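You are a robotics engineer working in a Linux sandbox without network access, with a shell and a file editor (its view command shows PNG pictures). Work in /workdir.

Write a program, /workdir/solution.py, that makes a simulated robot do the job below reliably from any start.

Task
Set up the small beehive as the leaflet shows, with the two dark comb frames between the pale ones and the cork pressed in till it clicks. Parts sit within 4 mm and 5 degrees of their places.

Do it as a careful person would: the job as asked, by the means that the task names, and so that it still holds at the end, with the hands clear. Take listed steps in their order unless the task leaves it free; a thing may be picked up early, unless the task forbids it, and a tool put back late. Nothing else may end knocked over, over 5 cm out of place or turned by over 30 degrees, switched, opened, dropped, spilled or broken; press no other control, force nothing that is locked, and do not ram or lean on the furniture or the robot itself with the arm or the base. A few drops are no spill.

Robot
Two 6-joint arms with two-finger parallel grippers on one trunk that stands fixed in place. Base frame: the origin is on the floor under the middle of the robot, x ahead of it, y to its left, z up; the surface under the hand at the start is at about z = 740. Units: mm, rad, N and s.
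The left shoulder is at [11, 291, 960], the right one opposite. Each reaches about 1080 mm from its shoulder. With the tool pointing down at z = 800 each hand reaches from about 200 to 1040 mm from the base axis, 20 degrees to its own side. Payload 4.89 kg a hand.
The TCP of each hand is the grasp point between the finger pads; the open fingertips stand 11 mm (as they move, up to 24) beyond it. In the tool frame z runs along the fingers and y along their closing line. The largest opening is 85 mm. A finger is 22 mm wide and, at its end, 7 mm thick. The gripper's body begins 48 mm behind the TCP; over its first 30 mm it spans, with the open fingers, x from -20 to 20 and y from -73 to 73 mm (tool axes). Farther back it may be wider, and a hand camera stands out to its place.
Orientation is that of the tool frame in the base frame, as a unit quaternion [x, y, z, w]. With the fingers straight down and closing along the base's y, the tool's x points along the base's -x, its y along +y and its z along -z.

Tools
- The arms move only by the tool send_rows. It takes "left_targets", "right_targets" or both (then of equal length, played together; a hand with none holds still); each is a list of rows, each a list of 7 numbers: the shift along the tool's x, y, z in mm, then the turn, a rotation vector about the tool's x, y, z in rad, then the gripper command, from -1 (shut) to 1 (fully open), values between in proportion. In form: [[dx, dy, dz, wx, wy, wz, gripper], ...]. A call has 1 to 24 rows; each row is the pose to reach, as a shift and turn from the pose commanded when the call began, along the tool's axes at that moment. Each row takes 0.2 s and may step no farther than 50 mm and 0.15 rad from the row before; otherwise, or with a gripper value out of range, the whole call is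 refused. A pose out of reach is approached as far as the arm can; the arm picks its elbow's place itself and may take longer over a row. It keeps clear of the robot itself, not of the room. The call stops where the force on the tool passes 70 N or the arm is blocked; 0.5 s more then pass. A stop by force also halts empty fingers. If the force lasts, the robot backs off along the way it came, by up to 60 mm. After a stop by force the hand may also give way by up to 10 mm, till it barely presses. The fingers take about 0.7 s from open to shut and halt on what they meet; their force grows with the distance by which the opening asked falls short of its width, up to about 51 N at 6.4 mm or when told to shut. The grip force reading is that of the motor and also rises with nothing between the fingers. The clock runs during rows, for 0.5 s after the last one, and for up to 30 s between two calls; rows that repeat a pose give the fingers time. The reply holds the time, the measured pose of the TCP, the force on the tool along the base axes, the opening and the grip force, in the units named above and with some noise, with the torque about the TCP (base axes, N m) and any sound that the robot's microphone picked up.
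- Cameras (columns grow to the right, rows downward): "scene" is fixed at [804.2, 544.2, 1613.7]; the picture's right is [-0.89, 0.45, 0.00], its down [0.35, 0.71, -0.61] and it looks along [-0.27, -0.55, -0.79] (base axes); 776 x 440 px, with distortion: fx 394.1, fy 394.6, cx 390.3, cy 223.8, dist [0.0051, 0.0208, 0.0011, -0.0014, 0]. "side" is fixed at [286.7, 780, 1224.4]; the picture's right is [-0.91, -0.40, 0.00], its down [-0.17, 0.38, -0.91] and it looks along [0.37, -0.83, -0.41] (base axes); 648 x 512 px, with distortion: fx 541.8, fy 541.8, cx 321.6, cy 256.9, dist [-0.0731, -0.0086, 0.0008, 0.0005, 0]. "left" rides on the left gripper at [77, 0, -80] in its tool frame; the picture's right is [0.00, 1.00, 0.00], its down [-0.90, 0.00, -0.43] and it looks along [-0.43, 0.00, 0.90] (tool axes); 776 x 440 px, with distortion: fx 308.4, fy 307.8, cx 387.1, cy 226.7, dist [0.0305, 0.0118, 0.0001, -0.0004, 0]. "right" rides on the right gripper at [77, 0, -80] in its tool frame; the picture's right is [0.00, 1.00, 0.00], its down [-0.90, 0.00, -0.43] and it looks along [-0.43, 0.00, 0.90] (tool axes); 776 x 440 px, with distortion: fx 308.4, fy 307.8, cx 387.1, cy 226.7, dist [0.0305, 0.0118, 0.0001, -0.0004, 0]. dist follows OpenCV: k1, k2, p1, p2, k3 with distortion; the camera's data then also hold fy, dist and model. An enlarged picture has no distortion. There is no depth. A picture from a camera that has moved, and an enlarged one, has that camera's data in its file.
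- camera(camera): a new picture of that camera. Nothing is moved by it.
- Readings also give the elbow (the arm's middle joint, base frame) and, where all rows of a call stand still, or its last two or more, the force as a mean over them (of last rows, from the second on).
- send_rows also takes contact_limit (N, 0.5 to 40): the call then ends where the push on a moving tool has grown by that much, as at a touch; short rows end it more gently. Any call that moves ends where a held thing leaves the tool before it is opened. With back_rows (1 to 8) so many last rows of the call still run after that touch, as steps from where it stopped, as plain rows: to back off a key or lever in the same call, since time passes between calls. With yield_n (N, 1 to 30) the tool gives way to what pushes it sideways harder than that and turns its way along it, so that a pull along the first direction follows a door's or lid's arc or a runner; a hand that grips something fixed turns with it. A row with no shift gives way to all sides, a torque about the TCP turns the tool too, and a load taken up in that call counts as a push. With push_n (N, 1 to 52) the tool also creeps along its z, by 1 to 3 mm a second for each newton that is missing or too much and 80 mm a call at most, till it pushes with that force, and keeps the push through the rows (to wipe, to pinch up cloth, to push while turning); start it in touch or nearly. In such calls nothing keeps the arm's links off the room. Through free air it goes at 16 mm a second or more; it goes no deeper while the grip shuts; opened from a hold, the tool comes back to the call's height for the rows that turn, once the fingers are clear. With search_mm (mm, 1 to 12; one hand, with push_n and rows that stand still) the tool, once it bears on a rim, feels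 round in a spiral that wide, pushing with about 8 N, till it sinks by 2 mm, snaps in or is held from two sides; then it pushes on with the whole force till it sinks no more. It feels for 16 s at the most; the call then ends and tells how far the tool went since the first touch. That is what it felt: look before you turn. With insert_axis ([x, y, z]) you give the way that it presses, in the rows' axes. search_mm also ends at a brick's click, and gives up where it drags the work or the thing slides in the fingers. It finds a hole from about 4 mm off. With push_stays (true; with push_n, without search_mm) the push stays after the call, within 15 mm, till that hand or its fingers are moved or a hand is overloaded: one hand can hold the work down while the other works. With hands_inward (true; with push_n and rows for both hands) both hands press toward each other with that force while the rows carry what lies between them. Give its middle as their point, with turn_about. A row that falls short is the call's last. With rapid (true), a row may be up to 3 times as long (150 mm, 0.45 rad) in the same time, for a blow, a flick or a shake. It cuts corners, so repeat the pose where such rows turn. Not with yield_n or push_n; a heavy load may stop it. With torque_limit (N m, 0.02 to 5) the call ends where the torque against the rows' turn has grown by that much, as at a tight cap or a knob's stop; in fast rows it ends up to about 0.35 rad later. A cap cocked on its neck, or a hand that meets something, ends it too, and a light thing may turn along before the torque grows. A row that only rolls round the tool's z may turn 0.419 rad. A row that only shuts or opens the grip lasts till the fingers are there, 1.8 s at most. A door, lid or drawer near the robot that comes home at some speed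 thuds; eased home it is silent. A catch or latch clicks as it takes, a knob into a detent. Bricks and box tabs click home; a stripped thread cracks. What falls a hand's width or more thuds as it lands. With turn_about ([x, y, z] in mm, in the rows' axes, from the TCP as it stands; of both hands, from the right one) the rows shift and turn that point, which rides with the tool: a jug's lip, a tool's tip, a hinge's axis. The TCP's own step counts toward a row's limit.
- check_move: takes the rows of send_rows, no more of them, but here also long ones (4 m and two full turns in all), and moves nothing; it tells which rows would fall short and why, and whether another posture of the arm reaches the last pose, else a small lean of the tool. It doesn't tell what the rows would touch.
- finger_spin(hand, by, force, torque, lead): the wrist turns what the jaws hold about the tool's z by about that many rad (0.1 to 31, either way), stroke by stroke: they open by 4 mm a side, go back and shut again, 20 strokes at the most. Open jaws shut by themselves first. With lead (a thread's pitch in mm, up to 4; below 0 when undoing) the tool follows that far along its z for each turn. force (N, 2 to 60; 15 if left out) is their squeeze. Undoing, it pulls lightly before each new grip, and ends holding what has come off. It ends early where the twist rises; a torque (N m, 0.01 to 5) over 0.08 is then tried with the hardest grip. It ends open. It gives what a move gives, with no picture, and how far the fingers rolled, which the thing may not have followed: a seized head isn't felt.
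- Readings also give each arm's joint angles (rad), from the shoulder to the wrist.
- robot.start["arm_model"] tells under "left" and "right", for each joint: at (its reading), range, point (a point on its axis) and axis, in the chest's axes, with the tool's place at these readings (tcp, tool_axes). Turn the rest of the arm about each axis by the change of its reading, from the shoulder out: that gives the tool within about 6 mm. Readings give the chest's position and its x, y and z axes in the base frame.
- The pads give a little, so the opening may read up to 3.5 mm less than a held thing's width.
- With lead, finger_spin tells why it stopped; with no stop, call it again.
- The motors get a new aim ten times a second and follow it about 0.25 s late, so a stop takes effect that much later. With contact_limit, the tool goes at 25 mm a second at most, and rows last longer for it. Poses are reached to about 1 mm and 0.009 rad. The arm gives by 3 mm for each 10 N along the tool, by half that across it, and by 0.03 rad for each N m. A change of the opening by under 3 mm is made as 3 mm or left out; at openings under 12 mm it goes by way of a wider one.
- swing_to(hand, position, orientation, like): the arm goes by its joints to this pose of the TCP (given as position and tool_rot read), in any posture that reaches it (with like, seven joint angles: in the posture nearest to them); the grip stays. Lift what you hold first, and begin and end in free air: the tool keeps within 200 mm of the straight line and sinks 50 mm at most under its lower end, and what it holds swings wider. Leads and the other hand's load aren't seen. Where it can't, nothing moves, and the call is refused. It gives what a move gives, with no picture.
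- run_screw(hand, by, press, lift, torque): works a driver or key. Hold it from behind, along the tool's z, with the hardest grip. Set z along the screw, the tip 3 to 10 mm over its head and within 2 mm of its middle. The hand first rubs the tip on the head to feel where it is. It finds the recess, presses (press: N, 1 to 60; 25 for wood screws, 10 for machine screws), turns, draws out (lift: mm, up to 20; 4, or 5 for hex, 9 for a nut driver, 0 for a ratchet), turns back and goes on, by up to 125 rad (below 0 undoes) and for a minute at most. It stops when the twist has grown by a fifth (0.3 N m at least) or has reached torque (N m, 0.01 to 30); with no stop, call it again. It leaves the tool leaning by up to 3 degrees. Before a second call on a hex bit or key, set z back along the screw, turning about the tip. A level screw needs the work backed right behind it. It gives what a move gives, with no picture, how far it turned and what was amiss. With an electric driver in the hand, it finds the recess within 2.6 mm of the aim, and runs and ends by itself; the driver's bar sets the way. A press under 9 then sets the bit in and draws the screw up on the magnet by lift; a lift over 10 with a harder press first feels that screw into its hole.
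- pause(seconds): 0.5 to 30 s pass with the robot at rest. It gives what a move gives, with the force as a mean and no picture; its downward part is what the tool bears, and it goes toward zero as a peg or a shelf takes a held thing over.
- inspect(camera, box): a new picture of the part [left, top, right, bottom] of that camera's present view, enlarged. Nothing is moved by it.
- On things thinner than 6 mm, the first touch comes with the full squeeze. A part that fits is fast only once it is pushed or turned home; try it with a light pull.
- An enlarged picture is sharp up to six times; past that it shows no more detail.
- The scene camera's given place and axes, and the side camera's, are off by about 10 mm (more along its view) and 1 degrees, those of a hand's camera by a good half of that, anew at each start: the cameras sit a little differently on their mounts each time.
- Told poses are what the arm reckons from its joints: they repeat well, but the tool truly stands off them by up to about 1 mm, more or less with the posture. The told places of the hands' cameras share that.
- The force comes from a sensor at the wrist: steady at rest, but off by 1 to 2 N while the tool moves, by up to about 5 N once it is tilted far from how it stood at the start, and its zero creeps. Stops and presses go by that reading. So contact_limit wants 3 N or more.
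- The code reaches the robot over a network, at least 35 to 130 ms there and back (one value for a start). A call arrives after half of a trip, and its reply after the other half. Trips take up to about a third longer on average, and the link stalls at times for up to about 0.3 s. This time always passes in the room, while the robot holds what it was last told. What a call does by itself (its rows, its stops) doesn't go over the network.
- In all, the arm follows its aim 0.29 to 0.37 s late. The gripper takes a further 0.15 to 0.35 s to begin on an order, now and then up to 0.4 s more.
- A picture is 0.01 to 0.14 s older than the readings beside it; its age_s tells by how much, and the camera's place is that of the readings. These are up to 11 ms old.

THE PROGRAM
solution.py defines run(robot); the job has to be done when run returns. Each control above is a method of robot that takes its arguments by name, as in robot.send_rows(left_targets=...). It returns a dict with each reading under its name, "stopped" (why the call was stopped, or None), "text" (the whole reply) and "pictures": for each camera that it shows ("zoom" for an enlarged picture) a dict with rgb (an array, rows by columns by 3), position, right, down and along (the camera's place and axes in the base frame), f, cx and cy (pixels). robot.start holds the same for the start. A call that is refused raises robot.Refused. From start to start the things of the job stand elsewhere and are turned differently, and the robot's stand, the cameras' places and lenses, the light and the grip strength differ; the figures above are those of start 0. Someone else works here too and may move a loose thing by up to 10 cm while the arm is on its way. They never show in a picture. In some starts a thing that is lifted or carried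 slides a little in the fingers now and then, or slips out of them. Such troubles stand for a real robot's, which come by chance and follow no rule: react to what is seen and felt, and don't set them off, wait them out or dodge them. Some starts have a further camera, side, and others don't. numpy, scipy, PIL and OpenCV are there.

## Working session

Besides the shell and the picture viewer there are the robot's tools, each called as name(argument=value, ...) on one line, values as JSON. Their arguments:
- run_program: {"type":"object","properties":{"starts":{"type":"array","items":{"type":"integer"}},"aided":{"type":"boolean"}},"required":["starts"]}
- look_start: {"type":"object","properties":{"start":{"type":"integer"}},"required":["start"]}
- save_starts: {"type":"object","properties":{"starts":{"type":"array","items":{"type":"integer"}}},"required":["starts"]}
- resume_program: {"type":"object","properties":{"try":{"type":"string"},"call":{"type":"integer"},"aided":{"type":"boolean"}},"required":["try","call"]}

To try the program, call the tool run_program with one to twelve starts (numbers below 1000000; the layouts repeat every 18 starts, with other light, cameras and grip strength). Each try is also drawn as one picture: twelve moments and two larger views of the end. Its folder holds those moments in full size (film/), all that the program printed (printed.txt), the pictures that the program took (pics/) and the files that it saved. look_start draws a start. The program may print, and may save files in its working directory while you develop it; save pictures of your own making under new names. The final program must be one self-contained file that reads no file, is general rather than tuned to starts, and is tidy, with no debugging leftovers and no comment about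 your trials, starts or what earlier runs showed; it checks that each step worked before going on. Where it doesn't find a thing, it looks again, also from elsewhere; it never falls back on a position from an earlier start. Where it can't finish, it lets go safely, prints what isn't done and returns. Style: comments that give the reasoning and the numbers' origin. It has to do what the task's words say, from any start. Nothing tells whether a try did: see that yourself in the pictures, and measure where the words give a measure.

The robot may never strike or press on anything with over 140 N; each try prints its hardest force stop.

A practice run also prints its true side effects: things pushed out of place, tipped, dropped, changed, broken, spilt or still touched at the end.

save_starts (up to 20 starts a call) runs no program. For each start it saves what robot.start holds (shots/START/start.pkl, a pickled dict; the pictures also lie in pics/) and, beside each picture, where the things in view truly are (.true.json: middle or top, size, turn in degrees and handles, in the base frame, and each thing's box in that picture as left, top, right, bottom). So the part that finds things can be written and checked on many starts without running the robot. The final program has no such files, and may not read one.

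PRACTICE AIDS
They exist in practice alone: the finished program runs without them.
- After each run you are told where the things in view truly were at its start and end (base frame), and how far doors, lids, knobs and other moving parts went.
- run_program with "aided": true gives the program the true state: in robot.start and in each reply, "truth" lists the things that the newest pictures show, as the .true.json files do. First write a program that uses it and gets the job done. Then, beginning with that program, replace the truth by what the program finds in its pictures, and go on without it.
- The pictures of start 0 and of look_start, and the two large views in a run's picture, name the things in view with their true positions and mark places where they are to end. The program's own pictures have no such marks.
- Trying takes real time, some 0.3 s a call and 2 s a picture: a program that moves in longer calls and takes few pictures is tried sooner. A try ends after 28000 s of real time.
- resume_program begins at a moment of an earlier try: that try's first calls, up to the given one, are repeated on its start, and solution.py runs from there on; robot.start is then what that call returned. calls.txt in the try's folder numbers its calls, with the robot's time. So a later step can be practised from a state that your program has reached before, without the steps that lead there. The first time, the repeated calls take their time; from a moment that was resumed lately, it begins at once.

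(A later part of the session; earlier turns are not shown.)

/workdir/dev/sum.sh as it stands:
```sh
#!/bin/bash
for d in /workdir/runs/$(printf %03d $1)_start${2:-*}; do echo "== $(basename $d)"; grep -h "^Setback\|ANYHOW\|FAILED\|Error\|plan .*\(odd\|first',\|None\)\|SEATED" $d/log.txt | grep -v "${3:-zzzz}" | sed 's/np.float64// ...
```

```bash
cd /workdir && ls runs/034_start11 | head -8; ls runs/034_start11 | wc -l; du -sh runs; W=150 dev/sum.sh 34 '*' SEATED
```

```text
calls.txt
film.png
log.txt
printed.txt
solution.py
state024.pkl
state033.pkl
state137.pkl
363
3.2G	runs
== 034_start10
Setback: TEST DROP feeder at [803. -71. 922.].
   ANYHOW [14, 15, 16] q0.98 c0.98 a0.0 [812. -60. 790.] tilt 0 ('syrup feeder', ([0.1, 0.5, 0.2]), 0)
   ANYHOW [17, 18, 19] q0.97 c0.96 a0.2 [812. -61. 790.] tilt 0 ('syrup feeder', ([0.1, 0.3, 0.4]), 0)
Setback: the feeder slipped out of the fingers.
   plan gate ('left', 'first', '(0.0,11.1,49.6 h90.0 t0.0,143.3)', 40, 58, (0.05), 'lean', 0, 'room', (8.6))
Setback: TEST DROP gate at [516. 115. 953.].
   ANYHOW [32, 33, 34] q0.45 c0.28 a2.2 [ 603. -182.  823.] tilt 85 ('foundation frame', ([-7.1, 33.1, 24.7]), 0)
   ANYHOW [35, 36, 37] q0.45 c0.26 a1.1 [ 600. -190.  816.] tilt 88 ('foundation frame', ([-10. ,  25.4,  17.8]), 0)
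   ANYHOW [32, 33, 34, 38, 39, 40] q0.38 c0.24 a0.3 [ 600. -188.  803.] tilt 53 ('foundation frame', ([-9.6, 26.7,  5.3]), 0)
   ANYHOW [41, 42, 43] q0.28 c0.14 a2.6 [552.  36. 763.] tilt 88 ('entrance gate', ([-1.4, -1.9, -0.3]), 90)
   ANYHOW [38, 39, 40, 44, 45, 46] q0.35 c0.13 a1.4 [ 605. -183.  806.] tilt 76 ('foundation frame', ([-5.3, 31.6,  8.4]), 0)
   ANYHOW [44, 45, 46, 47, 48, 49] q0.22 c0.11 a3.2 [619.  18. 773.] tilt 84 ('entrance gate', ([ 66.3, -19.9,   9.6]), 90)
   ANYHOW [47, 48, 49, 50, 51, 52] q0.86 c0.14 a5.4 [557.  48. 748.] tilt 92 ('entrance gate', ([  3.6,   9.5, -14.7]), 90)
   ANYHOW [53, 54, 55] q0.51 c0.10 a3.3 [487.  59. 766.] tilt 89 ('hive box', ([-58.7,  -1. , -36. ]), 0)
   ANYHOW [50, 51, 52, 56, 57, 58] q0.27 c0.13 a4.9 [605.   4. 793.] tilt 148 ('entrance gate', ([ 51.7, -34. ,  30. ]), 90)
Setback: the gate is not to be found.
   ANYHOW [59, 60, 61] q0.41 c0.24 a0.9 [ 603. -180.  823.] tilt 85 ('foundation frame', ([-7.5, 34.5, 24.5]), 0)
   ANYHOW [62, 63, 64] q0.39 c0.12 a5.8 [609.  49. 779.] tilt 141 ('entrance gate', ([55.6, 10.7, 16. ]), 90)
   ANYHOW [59, 60, 61, 65, 66, 67] q0.64 c0.32 a3.9 [ 602. -194.  812.] tilt 94 ('foundation frame', ([-7.5, 21.2, 14. ]), 0)
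   ANYHOW [68, 69, 70] q0.27 c0.16 a4.1 [577.  23. 797.] tilt 157 ('entrance gate', ([ 23.6, -14.8,  34.2]), 90)
   ANYHOW [65, 66, 67, 71, 72, 73] q0.86 c0.13 a8.8 [576.   5. 745.] tilt 91 ('entrance gate', ([ 23. , -33.4, -17.8]), 90)
   ANYHOW [71, 72, 73, 74, 75, 76] q0.44 c0.16 a6.3 [ 606. -199.  786.] tilt 91 ('foundation frame', ([ -3.5,  15.8, -12. ]), 0)
   ANYHOW [74, 75, 76, 77, 78, 79] q0.62 c0.12 a5.6 [620.  20. 746.] tilt 90 ('entrance gate', ([ 66.8, -18. , -16.8]), 90)
   ANYHOW [80, 81, 82] q0.56 c0.24 a0.9 [ 607. -189.  806.] tilt 91 ('foundation frame', ([-3.5, 26. ,  7.5]), 0)
   ANYHOW [77, 78, 79, 83, 84, 85] q0.14 c0.09 a6.0 [573.  41. 785.] tilt 135 ('entrance gate', ([19.6,  2.5, 21.5]), 90)
Setback: the gate is not to be found.
   ANYHOW [86, 87, 88] q0.56 c0.34 a0.8 [ 599. -193.  817.] tilt 83 ('foundation frame', ([-11.4,  22.1,  18.9]), 0)
   ANYHOW [89, 90, 91] q0.34 c0.21 a2.1 [553.  35. 766.] tilt 92 ('entrance gate', ([ 0.3, -2.7,  2.6]), 90)
   ANYHOW [86, 87, 88, 92, 93, 94] q0.30 c0.17 a1.5 [ 595. -191.  801.] tilt 48 ('foundation frame', ([-15.1,  23.9,   2.9]), 0)
   ANYHOW [92, 93, 94, 95, 96, 97] q0.29 c0.18 a1.2 [ 634. -181.  811.] tilt 20 ('foundation frame', ([23.5, 34.2, 13. ]), 0)
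   ANYHOW [95, 96, 97, 98, 99, 100] q0.64 c0.29 a9.4 [ 614. -200.  791.] tilt 97 ('foundation frame', ([ 3.6, 15. , -6.8]), 0)
   ANYHOW [98, 99, 100, 101, 102, 103] q0.77 c0.12 a5.3 [577.   3. 747.] tilt 91 ('entrance gate', ([ 23.8, -35. , -16.1]), 90)
   ANYHOW [104, 105, 106] q0.43 c0.22 a0.2 [ 580. -180.  811.] tilt 20 ('foundation frame', ([-30.2,  35.4,  13. ]), 0)
   ANYHOW [101, 102, 103, 107, 108, 109] q0.10 c0.06 a3.9 [635. -16. 829.] tilt 108 ('entrance gate', ([ 82.3, -54.3,  66.3]), 90)
Setback: the gate is not to be found.
FAILED gate
   plan crown board ('right', 'odd', '(5.2,-0.0,31.2 h0.0 t-177.3,-0.0)', 44, 62, (0.0), 'lean', 20, 'room', (28.8))
Setback: TEST DROP crown board at [ 428. -314.  891.].
   ANYHOW [112, 113, 114] q0.96 c0.96 a1.7 [ 428. -317.  751.] tilt 0 ('crown board', ([ 1. ,  0.1, -0.9]), 0)
   ANYHOW [115, 116, 117] q0.88 c0.67 a0.8 [ 427. -317.  752.] tilt 0 ('crown board', ([ 0.5,  0.1, -0.5]), 0)
   plan crown board ('right', 'odd', '(5.2,-0.0,31.2 h0.0 t-177.3,-0.0)', 44, 62, (0.0), 'lean', 20, 'room', (30.4))
Setback: TEST DROP cork at [ 621.  362. 1092.].
   ANYHOW [128, 129, 130] q0.13 c0.08 a0.0 [502. 144. 968.] tilt 111 ('crown board', ([-32.2,  88.3,  99.9]), 0)
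   ANYHOW [128, 129, 130, 131, 132, 133] q0.20 c0.18 a1.7 [519. 137. 956.] tilt 66 ('crown board', ([-15.4,  81.1,  88. ]), 0)
   ANYHOW [131, 132, 133, 134, 135, 136] q0.48 c0.38 a0.8 [860. 369. 936.] tilt 116 ('leaflet', ([22.1, 52.1, 63.3]), 0)
Setback: the left arm was stopped: stopped in row 15 (left hand): the arm was blocked (hand on something outside); the commanded pose is now the measu
   ANYHOW [137, 138, 139] q0.13 c0.08 a1.6 [505. 148. 969.] tilt 149 ('crown board', ([-29. ,  91.6, 100.9]), 0)
   ANYHOW [137, 138, 139, 140, 141, 142] q0.24 c0.22 a1.5 [522. 139. 958.] tilt 103 ('crown board', ([-12.2,  82.8,  90. ]), 0)
   ANYHOW [140, 141, 142, 143, 144, 145] q0.48 c0.38 a0.8 [817. 362. 861.] tilt 117 ('leaflet', ([-21.1,  45.5, -12.5]), 0)
   ANYHOW [146, 147, 148] q0.43 c0.42 a1.9 [856. 463. 938.] tilt 46 ('leaflet', ([ 17.6, 145.7,  65.2]), 0)
   ANYHOW [143, 144, 145, 149, 150, 151] q0.21 c0.20 a1.1 [524. 125. 986.] tilt 158 ('crown board', ([-10.5,  68.6, 118.1]), 0)
   ANYHOW [149, 150, 151, 152, 153, 154] q0.25 c0.23 a1.1 [522. 138. 982.] tilt 97 ('crown board', ([-11.9,  82.1, 113.9]), 0)
   ANYHOW [152, 153, 154, 155, 156, 157] q0.50 c0.49 a0.8 [862. 377. 938.] tilt 62 ('cork', ([248.3,  13.8, 185. ]), 0)
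Setback: the left arm was stopped: stopped in row 15 (left hand): the arm was blocked; the commanded pose is now the measured one.
   ANYHOW [158, 159, 160] q0.17 c0.11 a2.5 [500. 147. 965.] tilt 99 ('crown board', ([-34. ,  91.3,  96.9]), 0)
   ANYHOW [158, 159, 160, 161, 162, 163] q0.23 c0.19 a2.0 [518. 137. 957.] tilt 121 ('crown board', ([-15.7,  80.8,  88.5]), 0)
   ANYHOW [161, 162, 163, 164, 165, 166] q0.48 c0.41 a0.6 [861. 371. 932.] tilt 49 ('leaflet', ([23. , 54.4, 58.6]), 0)
Setback: the left arm was stopped: stopped in row 15 (left hand): the arm was blocked (hand on something outside); the commanded pose is now the measu
FAILED cork
Setback: TEST DROP roof at [ 531.  272. 1061.].
   ANYHOW [170, 171, 172] q0.92 c0.92 a0.1 [497. 362. 787.] tilt 0 ('hive roof', ([-1. ,  0.1,  0.5]), 0)
   ANYHOW [173, 174, 175] q0.89 c0.81 a0.2 [497. 362. 787.] tilt 0 ('hive roof', ([-0.6,  0.5,  1. ]), 0)
== 034_start11
Setback: TEST DROP feeder at [602. -12. 952.].
   ANYHOW [14, 15, 16] q0.99 c0.85 a5.5 [620.  44. 762.] tilt 90 ('syrup feeder', ([0.4, 0.1, 0.9]), 89)
   ANYHOW [17, 18, 19] q0.85 c0.80 a5.6 [622.  44. 762.] tilt 93 ('syrup feeder', ([1.7, 0. , 1.3]), 89)
   ANYHOW [14, 15, 16, 20, 21, 22] q0.89 c0.80 a4.9 [621.  44. 762.] tilt 93 ('syrup feeder', ([1.2, 0.3, 1.4]), 89)
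   ANYHOW [23, 24, 25] q0.86 c0.81 a5.7 [622.  44. 762.] tilt 93 ('syrup feeder', ([1.6, 0. , 1. ]), 89)
   ANYHOW [20, 21, 22, 26, 27, 28] q0.94 c0.94 a6.0 [621.  44. 762.] tilt 93 ('syrup feeder', ([ 1.4, -0.3,  1. ]), 89)
   ANYHOW [26, 27, 28, 29, 30, 31] q0.97 c0.87 a5.5 [621.  44. 763.] tilt 92 ('syrup feeder', ([ 1.3, -0. ,  1.9]), 89)
   ANYHOW [32, 33, 34] q0.74 c0.70 a5.3 [622.  44. 763.] tilt 90 ('syrup feeder', ([1.8, 0. , 1.6]), 89)
   ANYHOW [29, 30, 31, 35, 36, 37] q0.95 c0.83 a5.5 [621.  44. 763.] tilt 93 ('syrup feeder', ([ 1.4, -0.5,  2. ]), 89)
   ANYHOW [38, 39, 40] q0.87 c0.82 a5.9 [622.  44. 762.] tilt 93 ('syrup feeder', ([ 1.7, -0.3,  1. ]), 89)
   ANYHOW [35, 36, 37, 41, 42, 43] q0.72 c0.59 a4.2 [621.  44. 762.] tilt 93 ('syrup feeder', ([1.2, 0.1, 0.7]), 89)
   ANYHOW [44, 45, 46] q0.78 c0.74 a5.5 [622.  44. 762.] tilt 92 ('syrup feeder', ([ 1.9, -0.3,  1. ]), 89)
Setback: the feeder is not to be found.
   ANYHOW [47, 48, 49] q0.38 c0.36 a1.2 [611.  25. 794.] tilt 86 ('syrup feeder', ([ -9.4, -19. ,  33.3]), 89)
   ANYHOW [50, 51, 52] q0.51 c0.49 a2.1 [623.  27. 762.] tilt 89 ('syrup feeder', ([  3.1, -16.7,   1.1]), 89)
   plan feeder None
   plan feeder None
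   plan feeder None
   plan feeder None
   plan feeder None
   plan feeder None
Setback: no arm can take the feeder as it lies.
   ANYHOW [56, 57, 58] q0.99 c0.96 a0.8 [606.  38. 762.] tilt 89 ('syrup feeder', ([0.4, 0.4, 1.4]), 89)
   ANYHOW [59, 60, 61] q0.99 c0.88 a1.2 [607.  38. 762.] tilt 89 ('syrup feeder', ([0.7, 0.4, 0.7]), 89)
   plan feeder None
   plan feeder None
   plan feeder None
   plan feeder None
   plan feeder None
   plan gate ('left', 'first', '(0.0,11.1,41.6 h-90.0 t0.0,-143.3)', 40, 58, (0.0), 'lean', 0, 'room', (16.9))
Setback: the gate is not where it was.
   ANYHOW [77, 78, 79] q0.93 c0.78 a0.2 [ 815. -135.  752.] tilt 91 ('entrance gate', ([1.2, 0.1, 0.7]), 90)
   ANYHOW [80, 81, 82] q0.97 c0.97 a1.1 [ 814. -134.  751.] tilt 91 ('entrance gate', ([0.4, 0.6, 0.3]), 90)
   plan gate ('right', 'odd', '(2.8,-39.0,78.0 h90.0 t8.6,-123.1)', 22, 40, (0.48), 'lean', 10, 'room', 40)
Setback: TEST DROP gate at [ 814. -134.  973.].
   ANYHOW [86, 87, 88] q0.97 c0.97 a0.9 [ 785. -101.  752.] tilt 91 ('entrance gate', ([0.2, 0.4, 0.6]), 90)
   ANYHOW [89, 90, 91] q0.91 c0.91 a0.6 [ 785. -101.  751.] tilt 91 ('entrance gate', ([0.1, 0.2, 0.5]), 90)
   plan gate ('left', 'odd', '(0.0,-36.5,88.1 h90.0 t-0.0,-155.9)', 22, 28, (0.22), 'lean', 31, 'room', (7.7))
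Setback: no clear way for the left arm.
Setback: no clear way for the left arm.
FAILED gate
Setback: TEST DROP crown board at [ 454. -252.  930.].
   ANYHOW [98, 99, 100] q1.00 c1.00 a0.0 [ 423. -321.  756.] tilt 3 ('crown board', ([ 0.8, -0.1,  0.4]), 2)
   ANYHOW [101, 102, 103] q0.93 c0.76 a0.9 [ 423. -321.  756.] tilt 2 ('crown board', ([ 0.8,  0.1, -0.4]), 2)
Setback: TEST DROP cork at [567. 175. 931.].
   ANYHOW [114, 115, 116] q0.95 c0.77 a1.4 [539.  28. 759.] tilt 68 ('cork', ([0.6, 1.3, 2.5]), 69)
   ANYHOW [117, 118, 119] q0.88 c0.71 a1.0 [539.  28. 757.] tilt 68 ('cork', ([0.8, 0.9, 1. ]), 69)
   plan cork None
   plan cork None
   plan cork ('left', 'odd', '(-8.1,14.1,24.9 h-60.0 t73.7,-127.7)', 34, 52, (0.0), 'lean', 22, 'room', (26.0))
   plan cork ('left', 'odd', '(-8.1,14.1,24.9 h-60.0 t73.7,-127.7)', 34, 52, (0.0), 'lean', 22, 'room', (25.7))
Setback: the cork does not sit in the fingers as it did.
   ANYHOW [127, 128, 129] q0.99 c0.99 a0.6 [603.  18. 757.] tilt 69 ('cork', ([ 0.6, -0. ,  0.7]), 69)
   ANYHOW [130, 131, 132] q0.98 c0.98 a0.7 [603.  18. 757.] tilt 69 ('cork', ([0.7, 0.1, 0.8]), 69)
   plan cork ('right', 'odd', '(11.5,11.5,24.9 h-135.0 t-104.3,-104.3)', 34, 52, (0.0), 'lean', 7, 'room', (15.7))
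Setback: the cork does not sit in the fingers as it did.
   ANYHOW [138, 139, 140] q0.96 c0.96 a1.0 [603.  17. 757.] tilt 68 ('cork', ([0.5, 1. , 1.1]), 69)
   ANYHOW [141, 142, 143] q0.95 c0.95 a1.2 [602.  17. 757.] tilt 70 ('cork', ([0.5, 1.1, 1.2]), 69)
   plan cork ('right', 'odd', '(-15.7,-4.2,24.9 h15.0 t142.4,38.2)', 34, 52, (0.0), 'lean', 4, 'room', (15.1))
Setback: the right arm was stopped: stopped in row 3 (right hand): the force on the tool passed its limit at 108 N (the readings are from after the st
FAILED cork
Setback: TEST DROP roof at [503.  39. 961.].
   ANYHOW [153, 154, 155] q0.93 c0.89 a2.5 [518.  77. 787.] tilt 0 ('hive roof', ([0.4, 0.4, 1.1]), 0)
   ANYHOW [156, 157, 158] q0.90 c0.83 a2.2 [518.  78. 787.] tilt 0 ('hive roof', ([0.5, 0.7, 1. ]), 0)
== 034_start16
Setback: TEST DROP feeder at [ 618. -116.  974.].
   ANYHOW [14, 15, 16] q0.54 c0.54 a0.8 [632. -62. 816.] tilt 89 ('syrup feeder', ([-1.5, -0.4,  0.7]), 89)
   ANYHOW [17, 18, 19] q0.60 c0.59 a0.6 [633. -62. 816.] tilt 89 ('syrup feeder', ([-1.3, -0.5,  0.6]), 89)
   plan feeder ('left', 'first', '(0.0,-63.2,50.0 h0.0 t-69.3,-69.3)', 43, 61, (0.0), 'lean', 1, 'room', (10.9))
   plan gate ('right', 'first', '(0.0,11.1,41.6 h-90.0 t0.0,-143.3)', 40, 58, (0.0), 'lean', 0, 'room', 40)
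Setback: TEST DROP gate at [835. -56. 895.].
   ANYHOW [34, 35, 36] q0.96 c0.96 a0.5 [ 823. -100.  752.] tilt 91 ('entrance gate', ([-0. , -0.4,  0.6]), 90)
   ANYHOW [37, 38, 39] q0.90 c0.88 a0.2 [ 823. -100.  752.] tilt 90 ('entrance gate', ([-0.4,  0.5,  0.9]), 90)
   plan gate None
   plan gate None
   plan gate None
   plan gate None
   plan gate None
   plan gate ('right', 'odd', '(-2.4,-33.8,86.5 h-90.0 t6.0,149.8)', 22, 40, (0.4), 'lean', 31, 'room', (7.1))
   plan gate ('right', 'odd', '(-2.4,-33.8,86.5 h-90.0 t6.0,149.8)', 22, 40, (0.4), 'lean', 31, 'room', (7.3))
Setback: the gate catches 41 mm above its seat.
   plan gate ('right', 'odd', '(-2.4,-33.8,86.5 h-90.0 t6.0,149.8)', 22, 40, (0.4), 'lean', 32, 'room', (4.7))
Setback: the gate catches 18 mm above its seat.
   plan gate ('right', 'odd', '(-2.4,-33.8,86.5 h-90.0 t6.0,149.8)', 22, 40, (0.4), 'lean', 32, 'room', (4.8))
Setback: the gate is not where it was.
FAILED gate
Setback: TEST DROP crown board at [629. -94. 911.].
   ANYHOW [77, 78, 79] q0.93 c0.89 a0.5 [ 626. -147.  877.] tilt 0 ('crown board', ([-0.2, -0.1,  0.5]), 0)
   ANYHOW [80, 81, 82] q0.89 c0.89 a0.3 [ 626. -146.  876.] tilt 0 ('crown board', ([0. , 0.5, 0.3]), 0)
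Setback: TEST DROP cork at [707. 327. 819.].
   ANYHOW [92, 93, 94] q0.99 c0.99 a0.9 [700. 323. 753.] tilt 6 ('cork', ([ 0.5, -0.5,  0.2]), 0)
   ANYHOW [95, 96, 97] q0.95 c0.95 a1.0 [700. 324. 753.] tilt 5 ('cork', ([ 0.4, -0. ,  0.1]), 0)
Setback: TEST DROP roof at [ 534.   21. 1000.].
   ANYHOW [108, 109, 110] q0.90 c0.82 a0.0 [508.  -3. 835.] tilt 47 ('hive roof', ([ 0.1, -0.4,  0.5]), 47)
   ANYHOW [111, 112, 113] q0.78 c0.73 a0.0 [508.  -3. 835.] tilt 47 ('hive roof', ([-0.5, -0.3,  0. ]), 47)
== 034_start7
Setback: TEST DROP feeder at [418. -41. 949.].
   ANYHOW [14, 15, 16] q0.79 c0.79 a1.0 [341. -71. 761.] tilt 89 ('syrup feeder', ([-0.6,  0.1, -0.1]), 89)
   ANYHOW [17, 18, 19] q0.97 c0.93 a1.0 [342. -72. 761.] tilt 89 ('syrup feeder', ([-0.4, -1.3,  0.2]), 89)
   plan feeder ('left', 'odd', '(6.1,0.0,104.0 h0.0 t-172.6,-0.0)', 12, 30, (0.55), 'lean', 56, 'room', 40)
Setback: the left arm fell short.
   ANYHOW [21, 22, 23] q0.81 c0.81 a0.9 [342. -71. 761.] tilt 89 ('syrup feeder', ([-0.5,  0.3, -0.2]), 89)
   ANYHOW [24, 25, 26] q0.95 c0.92 a1.3 [342. -72. 761.] tilt 89 ('syrup feeder', ([-0.3, -1.3,  0.1]), 89)
   plan feeder ('left', 'odd', '(-6.1,0.0,104.0 h180.0 t-172.6,0.0)', 12, 30, (0.55), 'lean', 56, 'room', 40)
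Setback: the left arm fell short.
   ANYHOW [28, 29, 30] q0.82 c0.82 a0.5 [341. -71. 761.] tilt 89 ('syrup feeder', ([-0.7,  0.2,  0.4]), 89)
   ANYHOW [31, 32, 33] q0.95 c0.92 a1.3 [342. -72. 761.] tilt 89 ('syrup feeder', ([-0.3, -1.4,  0. ]), 89)
   plan feeder ('left', 'odd', '(6.1,0.0,104.0 h0.0 t-172.6,-0.0)', 12, 30, (0.55), 'lean', 56, 'room', 40)
Setback: the left arm fell short.
FAILED feeder
   plan gate ('left', 'first', '(0.0,11.1,49.6 h90.0 t0.0,143.3)', 40, 58, (0.05), 'lean', 0, 'room', (13.1))
Setback: TEST DROP gate at [497.  63. 959.].
   ANYHOW [38, 39, 40] q1.00 c1.00 a0.6 [438. -33. 745.] tilt 76 ('entrance gate', ([-0.4, -1.6,  0.9]), 75)
   ANYHOW [41, 42, 43] q0.92 c0.89 a0.9 [437. -30. 744.] tilt 75 ('entrance gate', ([-0.7,  0.8, -0. ]), 75)
   plan gate ('left', 'first', '(0.0,14.0,50.4 h-90.0 t0.0,-143.3)', 40, 58, (0.12), 'lean', 1, 'room', (8.5))
Setback: TEST DROP crown board at [ 554. -191.  912.].
   ANYHOW [57, 58, 59] q0.96 c0.92 a0.1 [ 460. -206.  813.] tilt 30 ('crown board', ([-0.6,  0.3,  0.3]), 30)
   ANYHOW [60, 61, 62] q0.99 c0.92 a0.1 [ 461. -206.  813.] tilt 30 ('crown board', ([-0.5,  0.5,  0.1]), 30)
Setback: TEST DROP cork at [702. 353. 891.].
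   ANYHOW [75, 76, 77] q0.94 c0.94 a0.8 [704. 392. 753.] tilt 7 ('cork', ([ 1.1, -1.7,  0.3]), 0)
   ANYHOW [78, 79, 80] q0.90 c0.90 a1.1 [704. 393. 753.] tilt 5 ('cork', ([ 0.9, -1. ,  0.1]), 0)
Setback: TEST DROP roof at [562. 237. 882.].
   ANYHOW [91, 92, 93] q0.94 c0.94 a0.5 [543. 246. 807.] tilt 9 ('hive roof', ([-0.4, -1.3,  0.7]), 9)
   ANYHOW [94, 95, 96] q0.91 c0.86 a0.7 [543. 246. 807.] tilt 9 ('hive roof', ([-0.4, -0.9,  0.7]), 9)
```

```bash
cd /workdir && for f in runs/0*/log.txt; do r=$(basename $(dirname $f)); grep -B1 -h "slipped out" $f | grep -v "^--" | paste - - | sed -E "s/ +/ /g; s/.*rows ([0-9]+) asked (\[[^]]*\]) at (\[[^]]*\]).* w ([0-9.]+) .*Setback: the (.*) slipped.*/\5 | rows \1 asked \2 at \3 w \4/" | sed "s/^/$r /" | cut -c1-150; done
```

```text
009_start13  File "solution.py", line 692, in send	 raise Setback(f'the {lost.name} slipped out of the fingers')
009_start13 <run_path>.Setback: the feeder slipped out of the fingers	
009_start14  File "solution.py", line 692, in send	 raise Setback(f'the {lost.name} slipped out of the fingers')
009_start14 <run_path>.Setback: the feeder slipped out of the fingers	
014_start0 first pale frame | rows 6 asked [ -0.27 0.29 -124.67] at [658.4, -314.5, 985.2] w 0.0
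014_start13 second pale frame | rows 24 asked [ 0.25 -0.13 78. ] at [543.5, -63.1, 926.2] w 0.0
014_start14 first dark frame | rows 6 asked [ -0.48 0.12 -124.99] at [711.0, -264.6, 978.7] w 0.0
014_start14 second dark frame | rows 13 asked [128.32 402.99 -32.39] at [583.1, 31.4, 1015.2] w 0.0
016_start21 feeder | rows 4 asked [ 0.09 0.05 -50.14] at [694.5, 131.2, 891.4] w 0.0
016_start28 first pale frame | rows 8 asked [ 48.29 195.02 -24.39] at [567.8, -53.7, 996.3] w 0.0
018_start0  #138 right {} rows 6 asked [ -0.18 0.18 -140.16] at [483.5, -402.6, 902.2] F [0.4, 0.1, 0.2] T [0.03, 0.1, -0.01] w 0.0 STOP stopped in ro
020_start33 second pale frame | rows 6 asked [ 0.35 -0.05 -125.14] at [609.9, -314.8, 971.5] w 0.0
025_start102 feeder | rows 4 asked [ -0.08 -0.02 -50.1 ] at [704.4, 68.2, 890.7] w 0.0
026_start102 gate | rows 5 asked [ 1.01 29.86 -58.25] at [606.0, 270.5, 899.5] w 0.0
028_start104 first pale frame | rows 24 asked [ 0.57 -0.27 78. ] at [582.3, 106.2, 899.3] w 0.0
028_start105 first dark frame | rows 6 asked [ -0.94 -0.14 -125.1 ] at [607.2, -264.4, 968.1] w 0.0
028_start105 second dark frame | rows 6 asked [ -0.82 -0.07 -124.77] at [610.7, -363.7, 970.7] w 0.0
028_start107 second dark frame | rows 6 asked [ 0.28 0.21 -125.31] at [611.1, -415.1, 974.7] w 0.0
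029_start2 second dark frame | rows 7 asked [ 0.11 -0.16 154.47] at [661.2, 157.3, 895.8] w 0.0
029_start2 second dark frame | rows 4 asked [-28.62 -0.27 -41.2 ] at [515.0, 159.8, 887.1] w 0.0
029_start4 first pale frame | rows 24 asked [-1.04 0.13 77.99] at [543.3, 10.7, 905.6] w 0.0
030_start2 second dark frame | rows 4 asked [-28.62 -0.37 -40.98] at [515.9, 159.9, 886.8] w 0.0
033_start110 gate | rows 5 asked [ 14.66 -0.02 -63.18] at [867.8, -14.9, 831.4] w 28.7
033_start111 first dark frame | rows 6 asked [ 0.37 0.34 -125.15] at [610.8, -264.8, 962.5] w 0.0
033_start111 roof | rows 4 asked [ -0.18 0.28 -49.96] at [464.4, 374.2, 885.5] w 0.0
034_start10 feeder | rows 24 asked [-0.49 -0.2 92. ] at [509.1, 125.4, 878.5] w 0.0
```

```bash
cd /workdir && grep -n -B28 "108 N" runs/034_start11/log.txt | grep -v "CORK q0.[0-5]" | cut -c1-190 | head -60; grep -n -B6 "arm was stopped" runs/034_start10/log.txt | cut -c1-220 | head -24
```

```text
787-     grasp [-25.72  -0.97  34.45] axis tilt [57.27  0.87] width 32.7  vs seat [6.2  2.4  4.09] [-5.16 21.39  0.  ]
788-     v148 BOX q1.00 n67 c0.53 moved 0.5mm 0.1deg (480.4,-103.6,739.4 h-22.1 t-0.1,-0.1)
791-     v149 CORK q0.60 n27 c0.49 moved 8.5mm 20.8deg (478.7,-100.4,895.2 h112.5 t13.3,10.2)
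792-     v149 CORK q0.60 n27 c0.49 moved 8.5mm 20.8deg (478.7,-100.4,895.2 h112.5 t13.3,10.2)
799-     grasp [-24.72  -2.23  34.02] axis tilt [57.27  1.74] width 32.7  vs seat [ 0.52 -0.74 20.8 ] [ 0.01  3.16 -0.17]
800-     v149 BOX q0.91 n48 c0.22 moved 5.6mm 2.5deg (475.7,-102.3,736.7 h-19.6 t0.1,-0.1)
801:     #463 right {} rows 5 asked [-9.21 -3.18  2.19] at [501.6, -127.8, 914.4] F [-2.0, -2.2, 1.9] T [-0.09, -0.11, -0.42] w 32.7 STOP stopped in row 3 (right hand): the force on the tool
802:Setback: the right arm was stopped: stopped in row 3 (right hand): the force on the tool passed its limit at 108 N (the readings are from after the stop); the commanded pose is now the m
467-[387 t1384] go left (600.0,150.0,1150.0 h90.0 t0.0,-180.0)
468-[387 t1384] go right (450.0,-660.0,1150.0 h-120.0 t-90.0,-155.9)
469-[390 t1390] locate_anyhow cork  
470-   ANYHOW [131, 132, 133, 134, 135, 136] q0.48 c0.38 a0.8 [860. 369. 936.] tilt 116 ('leaflet', array([22.1, 52.1, 63.3]), 0)
471-[390 t1390] go left (810.1,239.1,1126.3 h180.0 t-180.0,0.0)
472-     #391 left {} rows 15 asked [ 89.2  210.08  24.28] at [790.6, 233.4, 1125.0] F [0.1, -0.3, -1.2] T [0.0, -0.01, 0.0] w 85.1 STOP stopped in row 15 (left hand): the arm was blocked (hand on something outside); the
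473:Setback: the left arm was stopped: stopped in row 15 (left hand): the arm was blocked (hand on something outside); the commanded pose is now the measured one.
--
518-[445 t1593] go left (450.0,660.0,1150.0 h120.0 t90.0,-155.9)
519-[450 t1610] locate_anyhow cork  
520-   ANYHOW [152, 153, 154, 155, 156, 157] q0.50 c0.49 a0.8 [862. 377. 938.] tilt 62 ('cork', array([248.3,  13.8, 185. ]), 0)
521-[450 t1610] go left (812.3,246.8,1128.0 h180.0 t-180.0,0.0)
522-[450 t1610] go right (450.0,-660.0,1150.0 h-120.0 t-90.0,-155.9)
523-     #453 left {} rows 15 asked [-539.1   106.76   21.84] at [789.4, 254.9, 1128.0] F [1.0, -0.7, -0.9] T [0.08, 0.1, 0.01] w 85.1 STOP stopped in row 15 (left hand): the arm was blocked; the commanded pose is now th
524:Setback: the left arm was stopped: stopped in row 15 (left hand): the arm was blocked; the commanded pose is now the measured one.
--
540-[473 t1693] go left (600.0,150.0,1150.0 h90.0 t0.0,-180.0)
541-[473 t1693] go right (450.0,-660.0,1150.0 h-120.0 t-90.0,-155.9)
542-[476 t1700] locate_anyhow cork  
543-   ANYHOW [161, 162, 163, 164, 165, 166] q0.48 c0.41 a0.6 [861. 371. 932.] tilt 49 ('leaflet', array([23. , 54.4, 58.6]), 0)
544-[476 t1700] go left (811.0,241.4,1121.6 h180.0 t-180.0,0.0)
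545-     #477 left {} rows 15 asked [ 91.35 211.11  29.02] at [792.1, 236.7, 1120.9] F [1.1, -0.3, -0.7] T [0.0, 0.11, 0.01] w 85.1 STOP stopped in row 15 (left hand): the arm was blocked (hand on something outside); the
546:Setback: the left arm was stopped: stopped in row 15 (left hand): the arm was blocked (hand on something outside); the commanded pose is now the measured one.
```

```bash
cd /workdir && cat dev/vm.py; python3 dev/vm.py 34:10 128 131 134 135; cat src/35_hunt.py; sed -n '/def staging/,/def within_reach/p' src/60_task.py
```

```text
import sys,cv2,glob
sys.path.insert(0,'/workdir/dev')
from mont import mont
ims=[];lab=[]
for a in sys.argv[1:]:
    if ':' in a:
        r,s=a.split(':'); d=glob.glob(f'/workdir/runs/{int(r):03d}_start{s or "*"}')[0]; tag=s
    else: ims.append(cv2.imread(f'{d}/v{int(a):03d}.jpg')[...,::-1]); lab.append(f'{tag}:{a}')
mont(ims,'/workdir/pics/a.png',labels=lab)
# ---------------------------------------------------------------------------
# Finding a thing that has fallen, and may lie any way up on anything. Two clues lead to it:
# patches of its colours, and edges in space, that the known things don't account for.
# ---------------------------------------------------------------------------

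# What a piece with no colour of its own may look like: bare wood, a comb, the leaflet's print.
LOOKS = {None: ('wood', 'brown', 'comb'), 'other': ('wood', 'brown', 'comb', 'yellow'),
         'any': COLOURS}
# Nothing lies higher than a frame that stands on the box.
HEIGHTS = TABLE_Z + np.arange(-2.0, 230)
# An outline hardly tells which way round a thing lies, so good poses are also tried with these.
TWISTS = np.array([turn(*twist) for group in 'OI' for twist in Rotation.create_group(group).as_rotvec()])


def nearness(points, known):
    """The distance to the table and the known things, up to 10 mm; below 0 within them."""
    least = np.minimum(points[..., 2] - TABLE_Z, 10)
    for model, pose in known:
        local = place(inv(pose), points)
        near = norm(local - model.middle, axis=-1) < model.radius + 10
        least[near] = np.minimum(least[near], model.distance(local[near]))
    return least


class Evidence:
    """What a picture tells of a thing with these colours. `merit` counts, for every other pixel,
    its colours where the known things don't account for them, and other colours against it."""

    def __init__(self, view, colours, known, table):
        def mask(names):
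            return np.any([view.masks[name][::2, ::2] for name in names], axis=0)

        pixels = np.dstack(np.meshgrid(*[np.arange(0, n, 2.0) for n in view.size]))
        ground = view.onto_level(pixels.reshape(-1, 2), TABLE_Z).reshape(*pixels.shape[:2], 3)
        depth = (ground - view.eye) @ view.pose[:3, 2]
        rays = (ground - view.eye) / depth[..., None]
        explained = mask(['table']) | (table.distance(ground) > 0)
        for thing, pose in known:
            eye = place(inv(pose), view.eye)
            for solid in thing.solids:
                corners, hit = place(pose, solid.corners), np.zeros(depth.shape, np.uint8)
                if ((corners - view.eye) @ view.pose[:3, 2]).min() > 5:
                    paint(hit, view.project(corners) / 2, 1)
                hit = hit > 0
                facing = solid.planes[solid.planes @ np.r_[eye, 1] > 0]
                rate = np.minimum(rays[hit] @ pose[:3, :3] @ facing[:, :3].T, -1e-3)
                entry = (-(facing @ np.r_[eye, 1]) / rate).max(1, initial=0)
                nearer = entry < depth[hit]
                hit[hit] = nearer
                depth[hit] = entry[nearer]
                explained[hit] = mask(LOOKS.get(solid.colour, [solid.colour]))[hit]
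        own, free = np.array([mask([colour]) for colour in colours]), view.open_sight()
        merit = np.where(own.any(0), (1 - 0.9 * explained) * (own - 0.1), -0.2 - 0.6 * explained)
        self.view, self.depth = view, np.pad(depth, 1)
        self.merit = np.pad(merit * free[::2, ::2], ((0, 0), (1, 1), (1, 1)))

        # An edge has a contrast of 4 Lab units per pixel somewhere; most wood grain has less.
        dx, dy = (cv2.Sobel(view.lab, cv2.CV_32F, *order) / 8 for order in ((1, 0), (0, 1)))
        edges = cv2.Canny(np.int16(dx * 100), np.int16(dy * 100), 150, 400, L2gradient=True) * free
        beside = cv2.dilate(np.uint8(own.any(0)), np.ones((3, 3), np.uint8))
        edges = edges * cv2.resize(beside, tuple(view.size)) > 0
        self.off_edge = cv2.distanceTransform(np.uint8(~edges), cv2.DIST_L2, 3)
        # Where the depth jumps by some 6 mm, an edge is that of a known thing.
        steps = cv2.resize(abs(cv2.Laplacian(depth, -1)), tuple(view.size))
        self.strange = np.argwhere(edges & (steps < 6))[::2, ::-1]
        cos, sin = (cv2.GaussianBlur(v.sum(2), (0, 0), 1.5) for v in (dx * dx - dy * dy, 2 * dx * dy))
        self.across = np.arctan2(sin, cos) / 2

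    def edge_planes(self, points):
        """The normals of the planes through the eye and the edges on which points are seen."""
        pixels = self.view.project(points).clip(0, self.view.size - 1)
        angle = self.across[tuple(pixels.round().astype(int).T[::-1])]
        across = np.c_[np.cos(angle), np.sin(angle)]
        normals = np.c_[across, (across * (self.view.centre - pixels)).sum(1) / self.view.f]
        return normals @ self.view.pose[:3, :3].T / norm(normals, axis=1, keepdims=True)

    def at(self, poses, points, colours):
        """(merit, depth) of a model's points at many poses; a hidden point has no merit."""
        view, (rows, columns) = self.view, self.depth.shape
        x, y, z = ((inv(view.pose) @ poses)[:, :3] @ np.c_[points, np.ones(len(points))].T).swapaxes(0, 1)
        z = np.maximum(z, 20)
        row = ((y / z * view.f + view.centre[1]) / 2 + 1.5).clip(0, rows - 1).astype(int)
        column = ((x / z * view.f + view.centre[0]) / 2 + 1.5).clip(0, columns - 1).astype(int)
        return self.merit[colours, row, column] * (z < self.depth[row, column] + 8), z

    def weigh(self, poses, points, areas, colours):
        """The merit within a convex skin's outline (as mm^2 at 300 mm), for each of many poses."""
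        merit, z = self.at(poses, points, colours)
        eyes = np.einsum('pij,pi->pj', poses[:, :3, :3], self.view.eye - poses[:, :3, 3])
        return 300 ** 2 * (merit * (eyes @ areas.T - (points * areas).sum(1)).clip(0) / (z * z * z)).sum(1)


def loose_edges(evidence, known, table):
    """Points in the open that lie on an edge in three pictures, and the edges' directions."""
    found = [np.zeros((0, 6))]
    for own in evidence:
        eye, ground = own.view.eye, own.view.onto_level(own.strange, TABLE_Z)
        points = eye + (ground - eye)[:, None] * ((HEIGHTS - eye[2]) / (TABLE_Z - eye[2]))[:, None]
        if not len(points):
            continue
        off = np.array([sample(e.off_edge, e.view.project(points)) for e in evidence]).clip(0, 1.2)
        ray, step = np.nonzero((off < 1.2).sum(0) >= 3)
        points, off = points[ray, step], off[:, ray, step]
        normals = np.array([e.edge_planes(points) for e in evidence])
        # The planes have to meet in one line, to some 4 degrees, and at a telling angle.
        spread, axes = np.linalg.eigh(np.einsum('vk,vki,vkj->kij', off < 1.2, normals, normals))
        sound = (spread[:, 0] < 0.006) & (spread[:, 1] > 0.03) & (table.distance(points) < 0)
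        sound &= ~np.isin(ray, ray[sound][nearness(points[sound], known) < 2.5])
        sound &= own.at(np.eye(4)[None], points, 0)[0][0] != 0
        order = np.flatnonzero(sound)[np.argsort((off ** 2).sum(0)[sound] + spread[sound, 0] / 0.003)]
        found.append(np.c_[points, axes[..., 0]][order[np.unique(ray[order], return_index=True)[1]]])
    points, directions = np.hsplit(np.vstack(found), 2)
    # A true edge goes on to either side.
    tree = KDTree(points)
    long = sum(tree.query(points + far * directions)[0] < 2 for far in (-8, -4, 4, 8)) >= 2
    return points[long], directions[long]


def skin(model, rng, count=300):
    """Points spread evenly over a model's faces, about its middle, with the areas that they
    stand for (as outward vectors) and their colours."""
    hulls = [ConvexHull(solid.corners) for solid in model.solids]
    corners = np.vstack([hull.points[hull.simplices] for hull in hulls])
    area = norm(np.cross(corners[:, 1] - corners[:, 0], corners[:, 2] - corners[:, 0]), axis=1) / 2
    face = np.searchsorted(area.cumsum() / area.sum(), (np.arange(count) + 0.5) / count)
    points = np.einsum('ki,kij->kj', rng.dirichlet((1, 1, 1), count), corners[face])
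    normals = np.vstack([hull.equations[:, :3] for hull in hulls])[face]
    bare = model.distance(points + normals / 2) > 0
    pieces = [piece for piece in model.solids + model.decals if piece.colour in COLOURS]
    nearest = np.argmin([piece.distance(points[bare]) for piece in pieces], axis=0)
    return (points[bare] - model.middle, normals[bare] * area.sum() / count,
            [pieces[k].colour for k in nearest])


def distinct(poses, apart):
    """The poses without those that repeat an earlier one to so many mm and degrees."""
    kept = []
    for pose in poses:
        if all(max(np.divide(gap(pose, other), (1, DEG))) > apart for other in kept):
            kept.append(pose)
    return kept


class Hunt:
    """The search for a thing in several pictures. Its poses are those of the thing's middle."""

    def __init__(self, views, model, known, table):
        self.model, self.known, self.table, self.rng = model, known, table, np.random.default_rng(0)
        self.points, self.areas, colours = skin(model, self.rng)
        names, self.colours = np.unique(colours, return_inverse=True)
        self.evidence = [Evidence(view, names, known, table) for view in views]
        self.loose, self.directions = loose_edges(self.evidence, known, table)
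        self.probes = self.rng.permutation(surface_points(model.solids))[:90] - model.middle
        # How far it is to the model's nearest edge, on a 2 mm grid about its middle.
        self.cells = np.int32((model.high - model.middle) / 2) + 10
        grid = 2.0 * np.moveaxis(np.mgrid[[slice(-n, n + 1) for n in self.cells]], 0, -1)
        self.off_edge = KDTree(model.points - model.middle).query(grid, distance_upper_bound=18)[0]

    def weigh(self, poses, blur):
        """How well poses cover the colours and the loose edges (each point of them counts like
        20 mm^2 of colour), and keep out of the known things."""
        area = sum(e.weigh(poses, self.points, self.areas, self.colours) for e in self.evidence)
        every = len(self.loose) // 250 + 1
        local = (self.loose[::every] - poses[:, None, :3, 3]) @ poses[:, :3, :3]
        cell = (local / 2 + self.cells + 0.5).clip(0, 2 * self.cells).astype(int)
        edges = np.exp(-(self.off_edge[tuple(np.moveaxis(cell, 2, 0))] / blur) ** 2).sum(1) * every
        probes = self.probes @ poses[:, :3, :3].swapaxes(1, 2) + poses[:, None, :3, 3]
        inside = (-nearness(probes, self.known) - blur / 3).clip(0, 3).sum(1)
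        return (area + 20 * edges) / (1 + inside / 15)

    def strew(self, count):
        """Random poses: where the colours show in two pictures, and along the loose edges."""
        grid = np.mgrid[200:1150:9, -800:800:9, HEIGHTS[5]:HEIGHTS[-1]:12].reshape(3, -1).T
        grid, main = grid[self.table.distance(grid) < 0], np.bincount(self.colours).argmax()
        votes = np.array([e.at(np.eye(4)[None], grid, main)[0][0] for e in self.evidence])
        odds = votes.sum(0).clip(0) ** 2 * ((votes > 0).sum(0) > 1) + 1e-12
        turns = Rotation.from_quat(self.rng.normal(size=(count, 4))).as_matrix()
        middles = self.rng.choice(grid, count, p=odds / odds.sum())
        if len(self.loose):
            some = count * 3 // 4
            i, k = (self.rng.integers(len(of), size=some) for of in (self.loose, self.model.points))
            # A half turn about their bisector lays the model's edge along the loose one.
            bisector = np.einsum('pij,pj->pi', turns[:some], self.model.tangents[k]) + self.directions[i]
            bisector *= np.pi / norm(bisector, axis=1, keepdims=True)
            turns[:some] = Rotation.from_rotvec(bisector).as_matrix() @ turns[:some]
            middles[:some] = self.loose[i] - np.einsum('pij,pj->pi', turns[:some],
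                                                       self.model.points[k] - self.model.middle)
        poses = np.tile(np.eye(4), (count, 1, 1))
        poses[:, :3, :3], poses[:, :3, 3] = turns, middles
        return poses

    def climb(self, poses, keep, blur, strides):
        """Let the best poses take random steps, and keep each step that does better."""
        scores = np.concatenate([self.weigh(part, blur) for part in np.array_split(poses, 20)])
        best = np.argsort(-scores)[:keep]
        poses, scores = poses[best], scores[best]
        for stride in strides:
            # Turns about a point of the thing's edges keep that part of it in place.
            pivots = self.model.points[self.rng.integers(len(self.model.points), size=keep)]
            pivots, steps = pivots - self.model.middle, np.tile(np.eye(4), (keep, 1, 1))
            turns, shifts = self.rng.normal(size=(2, keep, 3)) * stride * (self.rng.random((2, keep, 3)) < 0.4)
            steps[:, :3, :3] = Rotation.from_rotvec(turns).as_matrix()
            steps[:, :3, 3] = pivots - np.einsum('pij,pj->pi', steps[:, :3, :3], pivots)
            steps[:, :3, 3] += shifts * self.model.radius / 2
            tries = poses @ steps
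            new = self.weigh(tries, blur)
            poses[new > scores], scores = tries[new > scores], np.maximum(new, scores)
        return poses[np.argsort(-scores)]

    def guesses(self):
        poses = self.climb(self.strew(20000), 500, 6, np.geomspace(0.6, 0.2, 30))
        poses = self.climb(poses, 150, 4, np.geomspace(0.3, 0.08, 40))
        poses = np.vstack([pose @ TWISTS for pose in distinct(poses, 12)[:8]])
        poses = self.climb(poses, 120, 4, np.geomspace(0.2, 0.08, 30))
        return self.likely(self.climb(poses, 60, 2.5, np.geomspace(0.1, 0.02, 40)))[:16]

    def likely(self, poses):
        """Those that do half as well as the best at least, as poses of the thing's origin."""
        scores = self.weigh(poses, 4)
        poses = distinct(poses[scores >= scores.max() - abs(scores.max()) / 2], 6)
        return [pose @ shift(*-self.model.middle) for pose in poses]


def fit_anyhow(views, model, known, table, guesses=()):
    """The best fit of a thing that may lie any way up, and how far it is from touching the table
    or a known thing, which it has to do without reaching into either."""
    hunt, surface = Hunt(views, model, known, table), surface_points(model.solids, 5)

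    def fit(guess):
        telling = sorted(views, key=lambda view: -len(view.shows(model, guess, known)[0])
                         / norm(view.eye - guess[:3, 3]))
        found = Fit(telling[:3], model, guess, FREE, None, known, 6)
        misfit = np.concatenate([edges.misfit(found.pose)[edges.outline] for edges in found.edges])
        amiss = abs(nearness(place(found.pose, surface), known).min())
        clues = max(1, hunt.weigh((found.pose @ shift(*model.middle))[None], 2.5)[0])
        rating = np.exp(-(misfit / 0.8) ** 2).sum() * found.quality * np.sqrt(clues)
        return rating / (1 + (amiss / 3) ** 4), found, amiss

    def best():
        return max(fits, key=lambda rated: rated[0])[1:]

    fits = [fit(guess) for guess in [*guesses, *hunt.guesses()]]
    fits += [fit(guess) for guess in hunt.likely(best()[0].pose @ shift(*model.middle) @ TWISTS)]
    # A fit easily settles on an edge next to the right one, so the best is shaken and tried again.
    for shake in hunt.rng.normal(size=(12, 6)) * np.repeat([3, 5 / model.radius], 3):
        fits.append(fit(about_middle(model, best()[0].pose, motion(shake))))
    return best()


    def staging(self, part):
        """For a part that can be picked up but not put in with that grip: (arm, grip, a pose to
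        set it down in for a better one). That is its usual rest, or else as it lies."""
        takings = [(score, arm, grip) for arm in self.arms for score, grip in islice(
            self.takings(part, arm, [*part.grips, *part.odd_grips, *part.first_grips]), 20)]
        for _, arm, grip in sorted(takings, key=lambda taking: -taking[0])[:3]:
            for attitude in (part.rests[0], part.pose):
                if (attitude @ grip.pose)[2, 2] < -np.cos(MOST_LEAN):
                    for pose in islice(self.settings(part, arm, grip, attitude, 20), 0, 60, 4):
                        with supposed(part, pose):
                            if self.room(part, self.plan(part)) > 2 * TIGHT:
                                return arm, grip, pose
        return None

    def within_reach(self, part):
```

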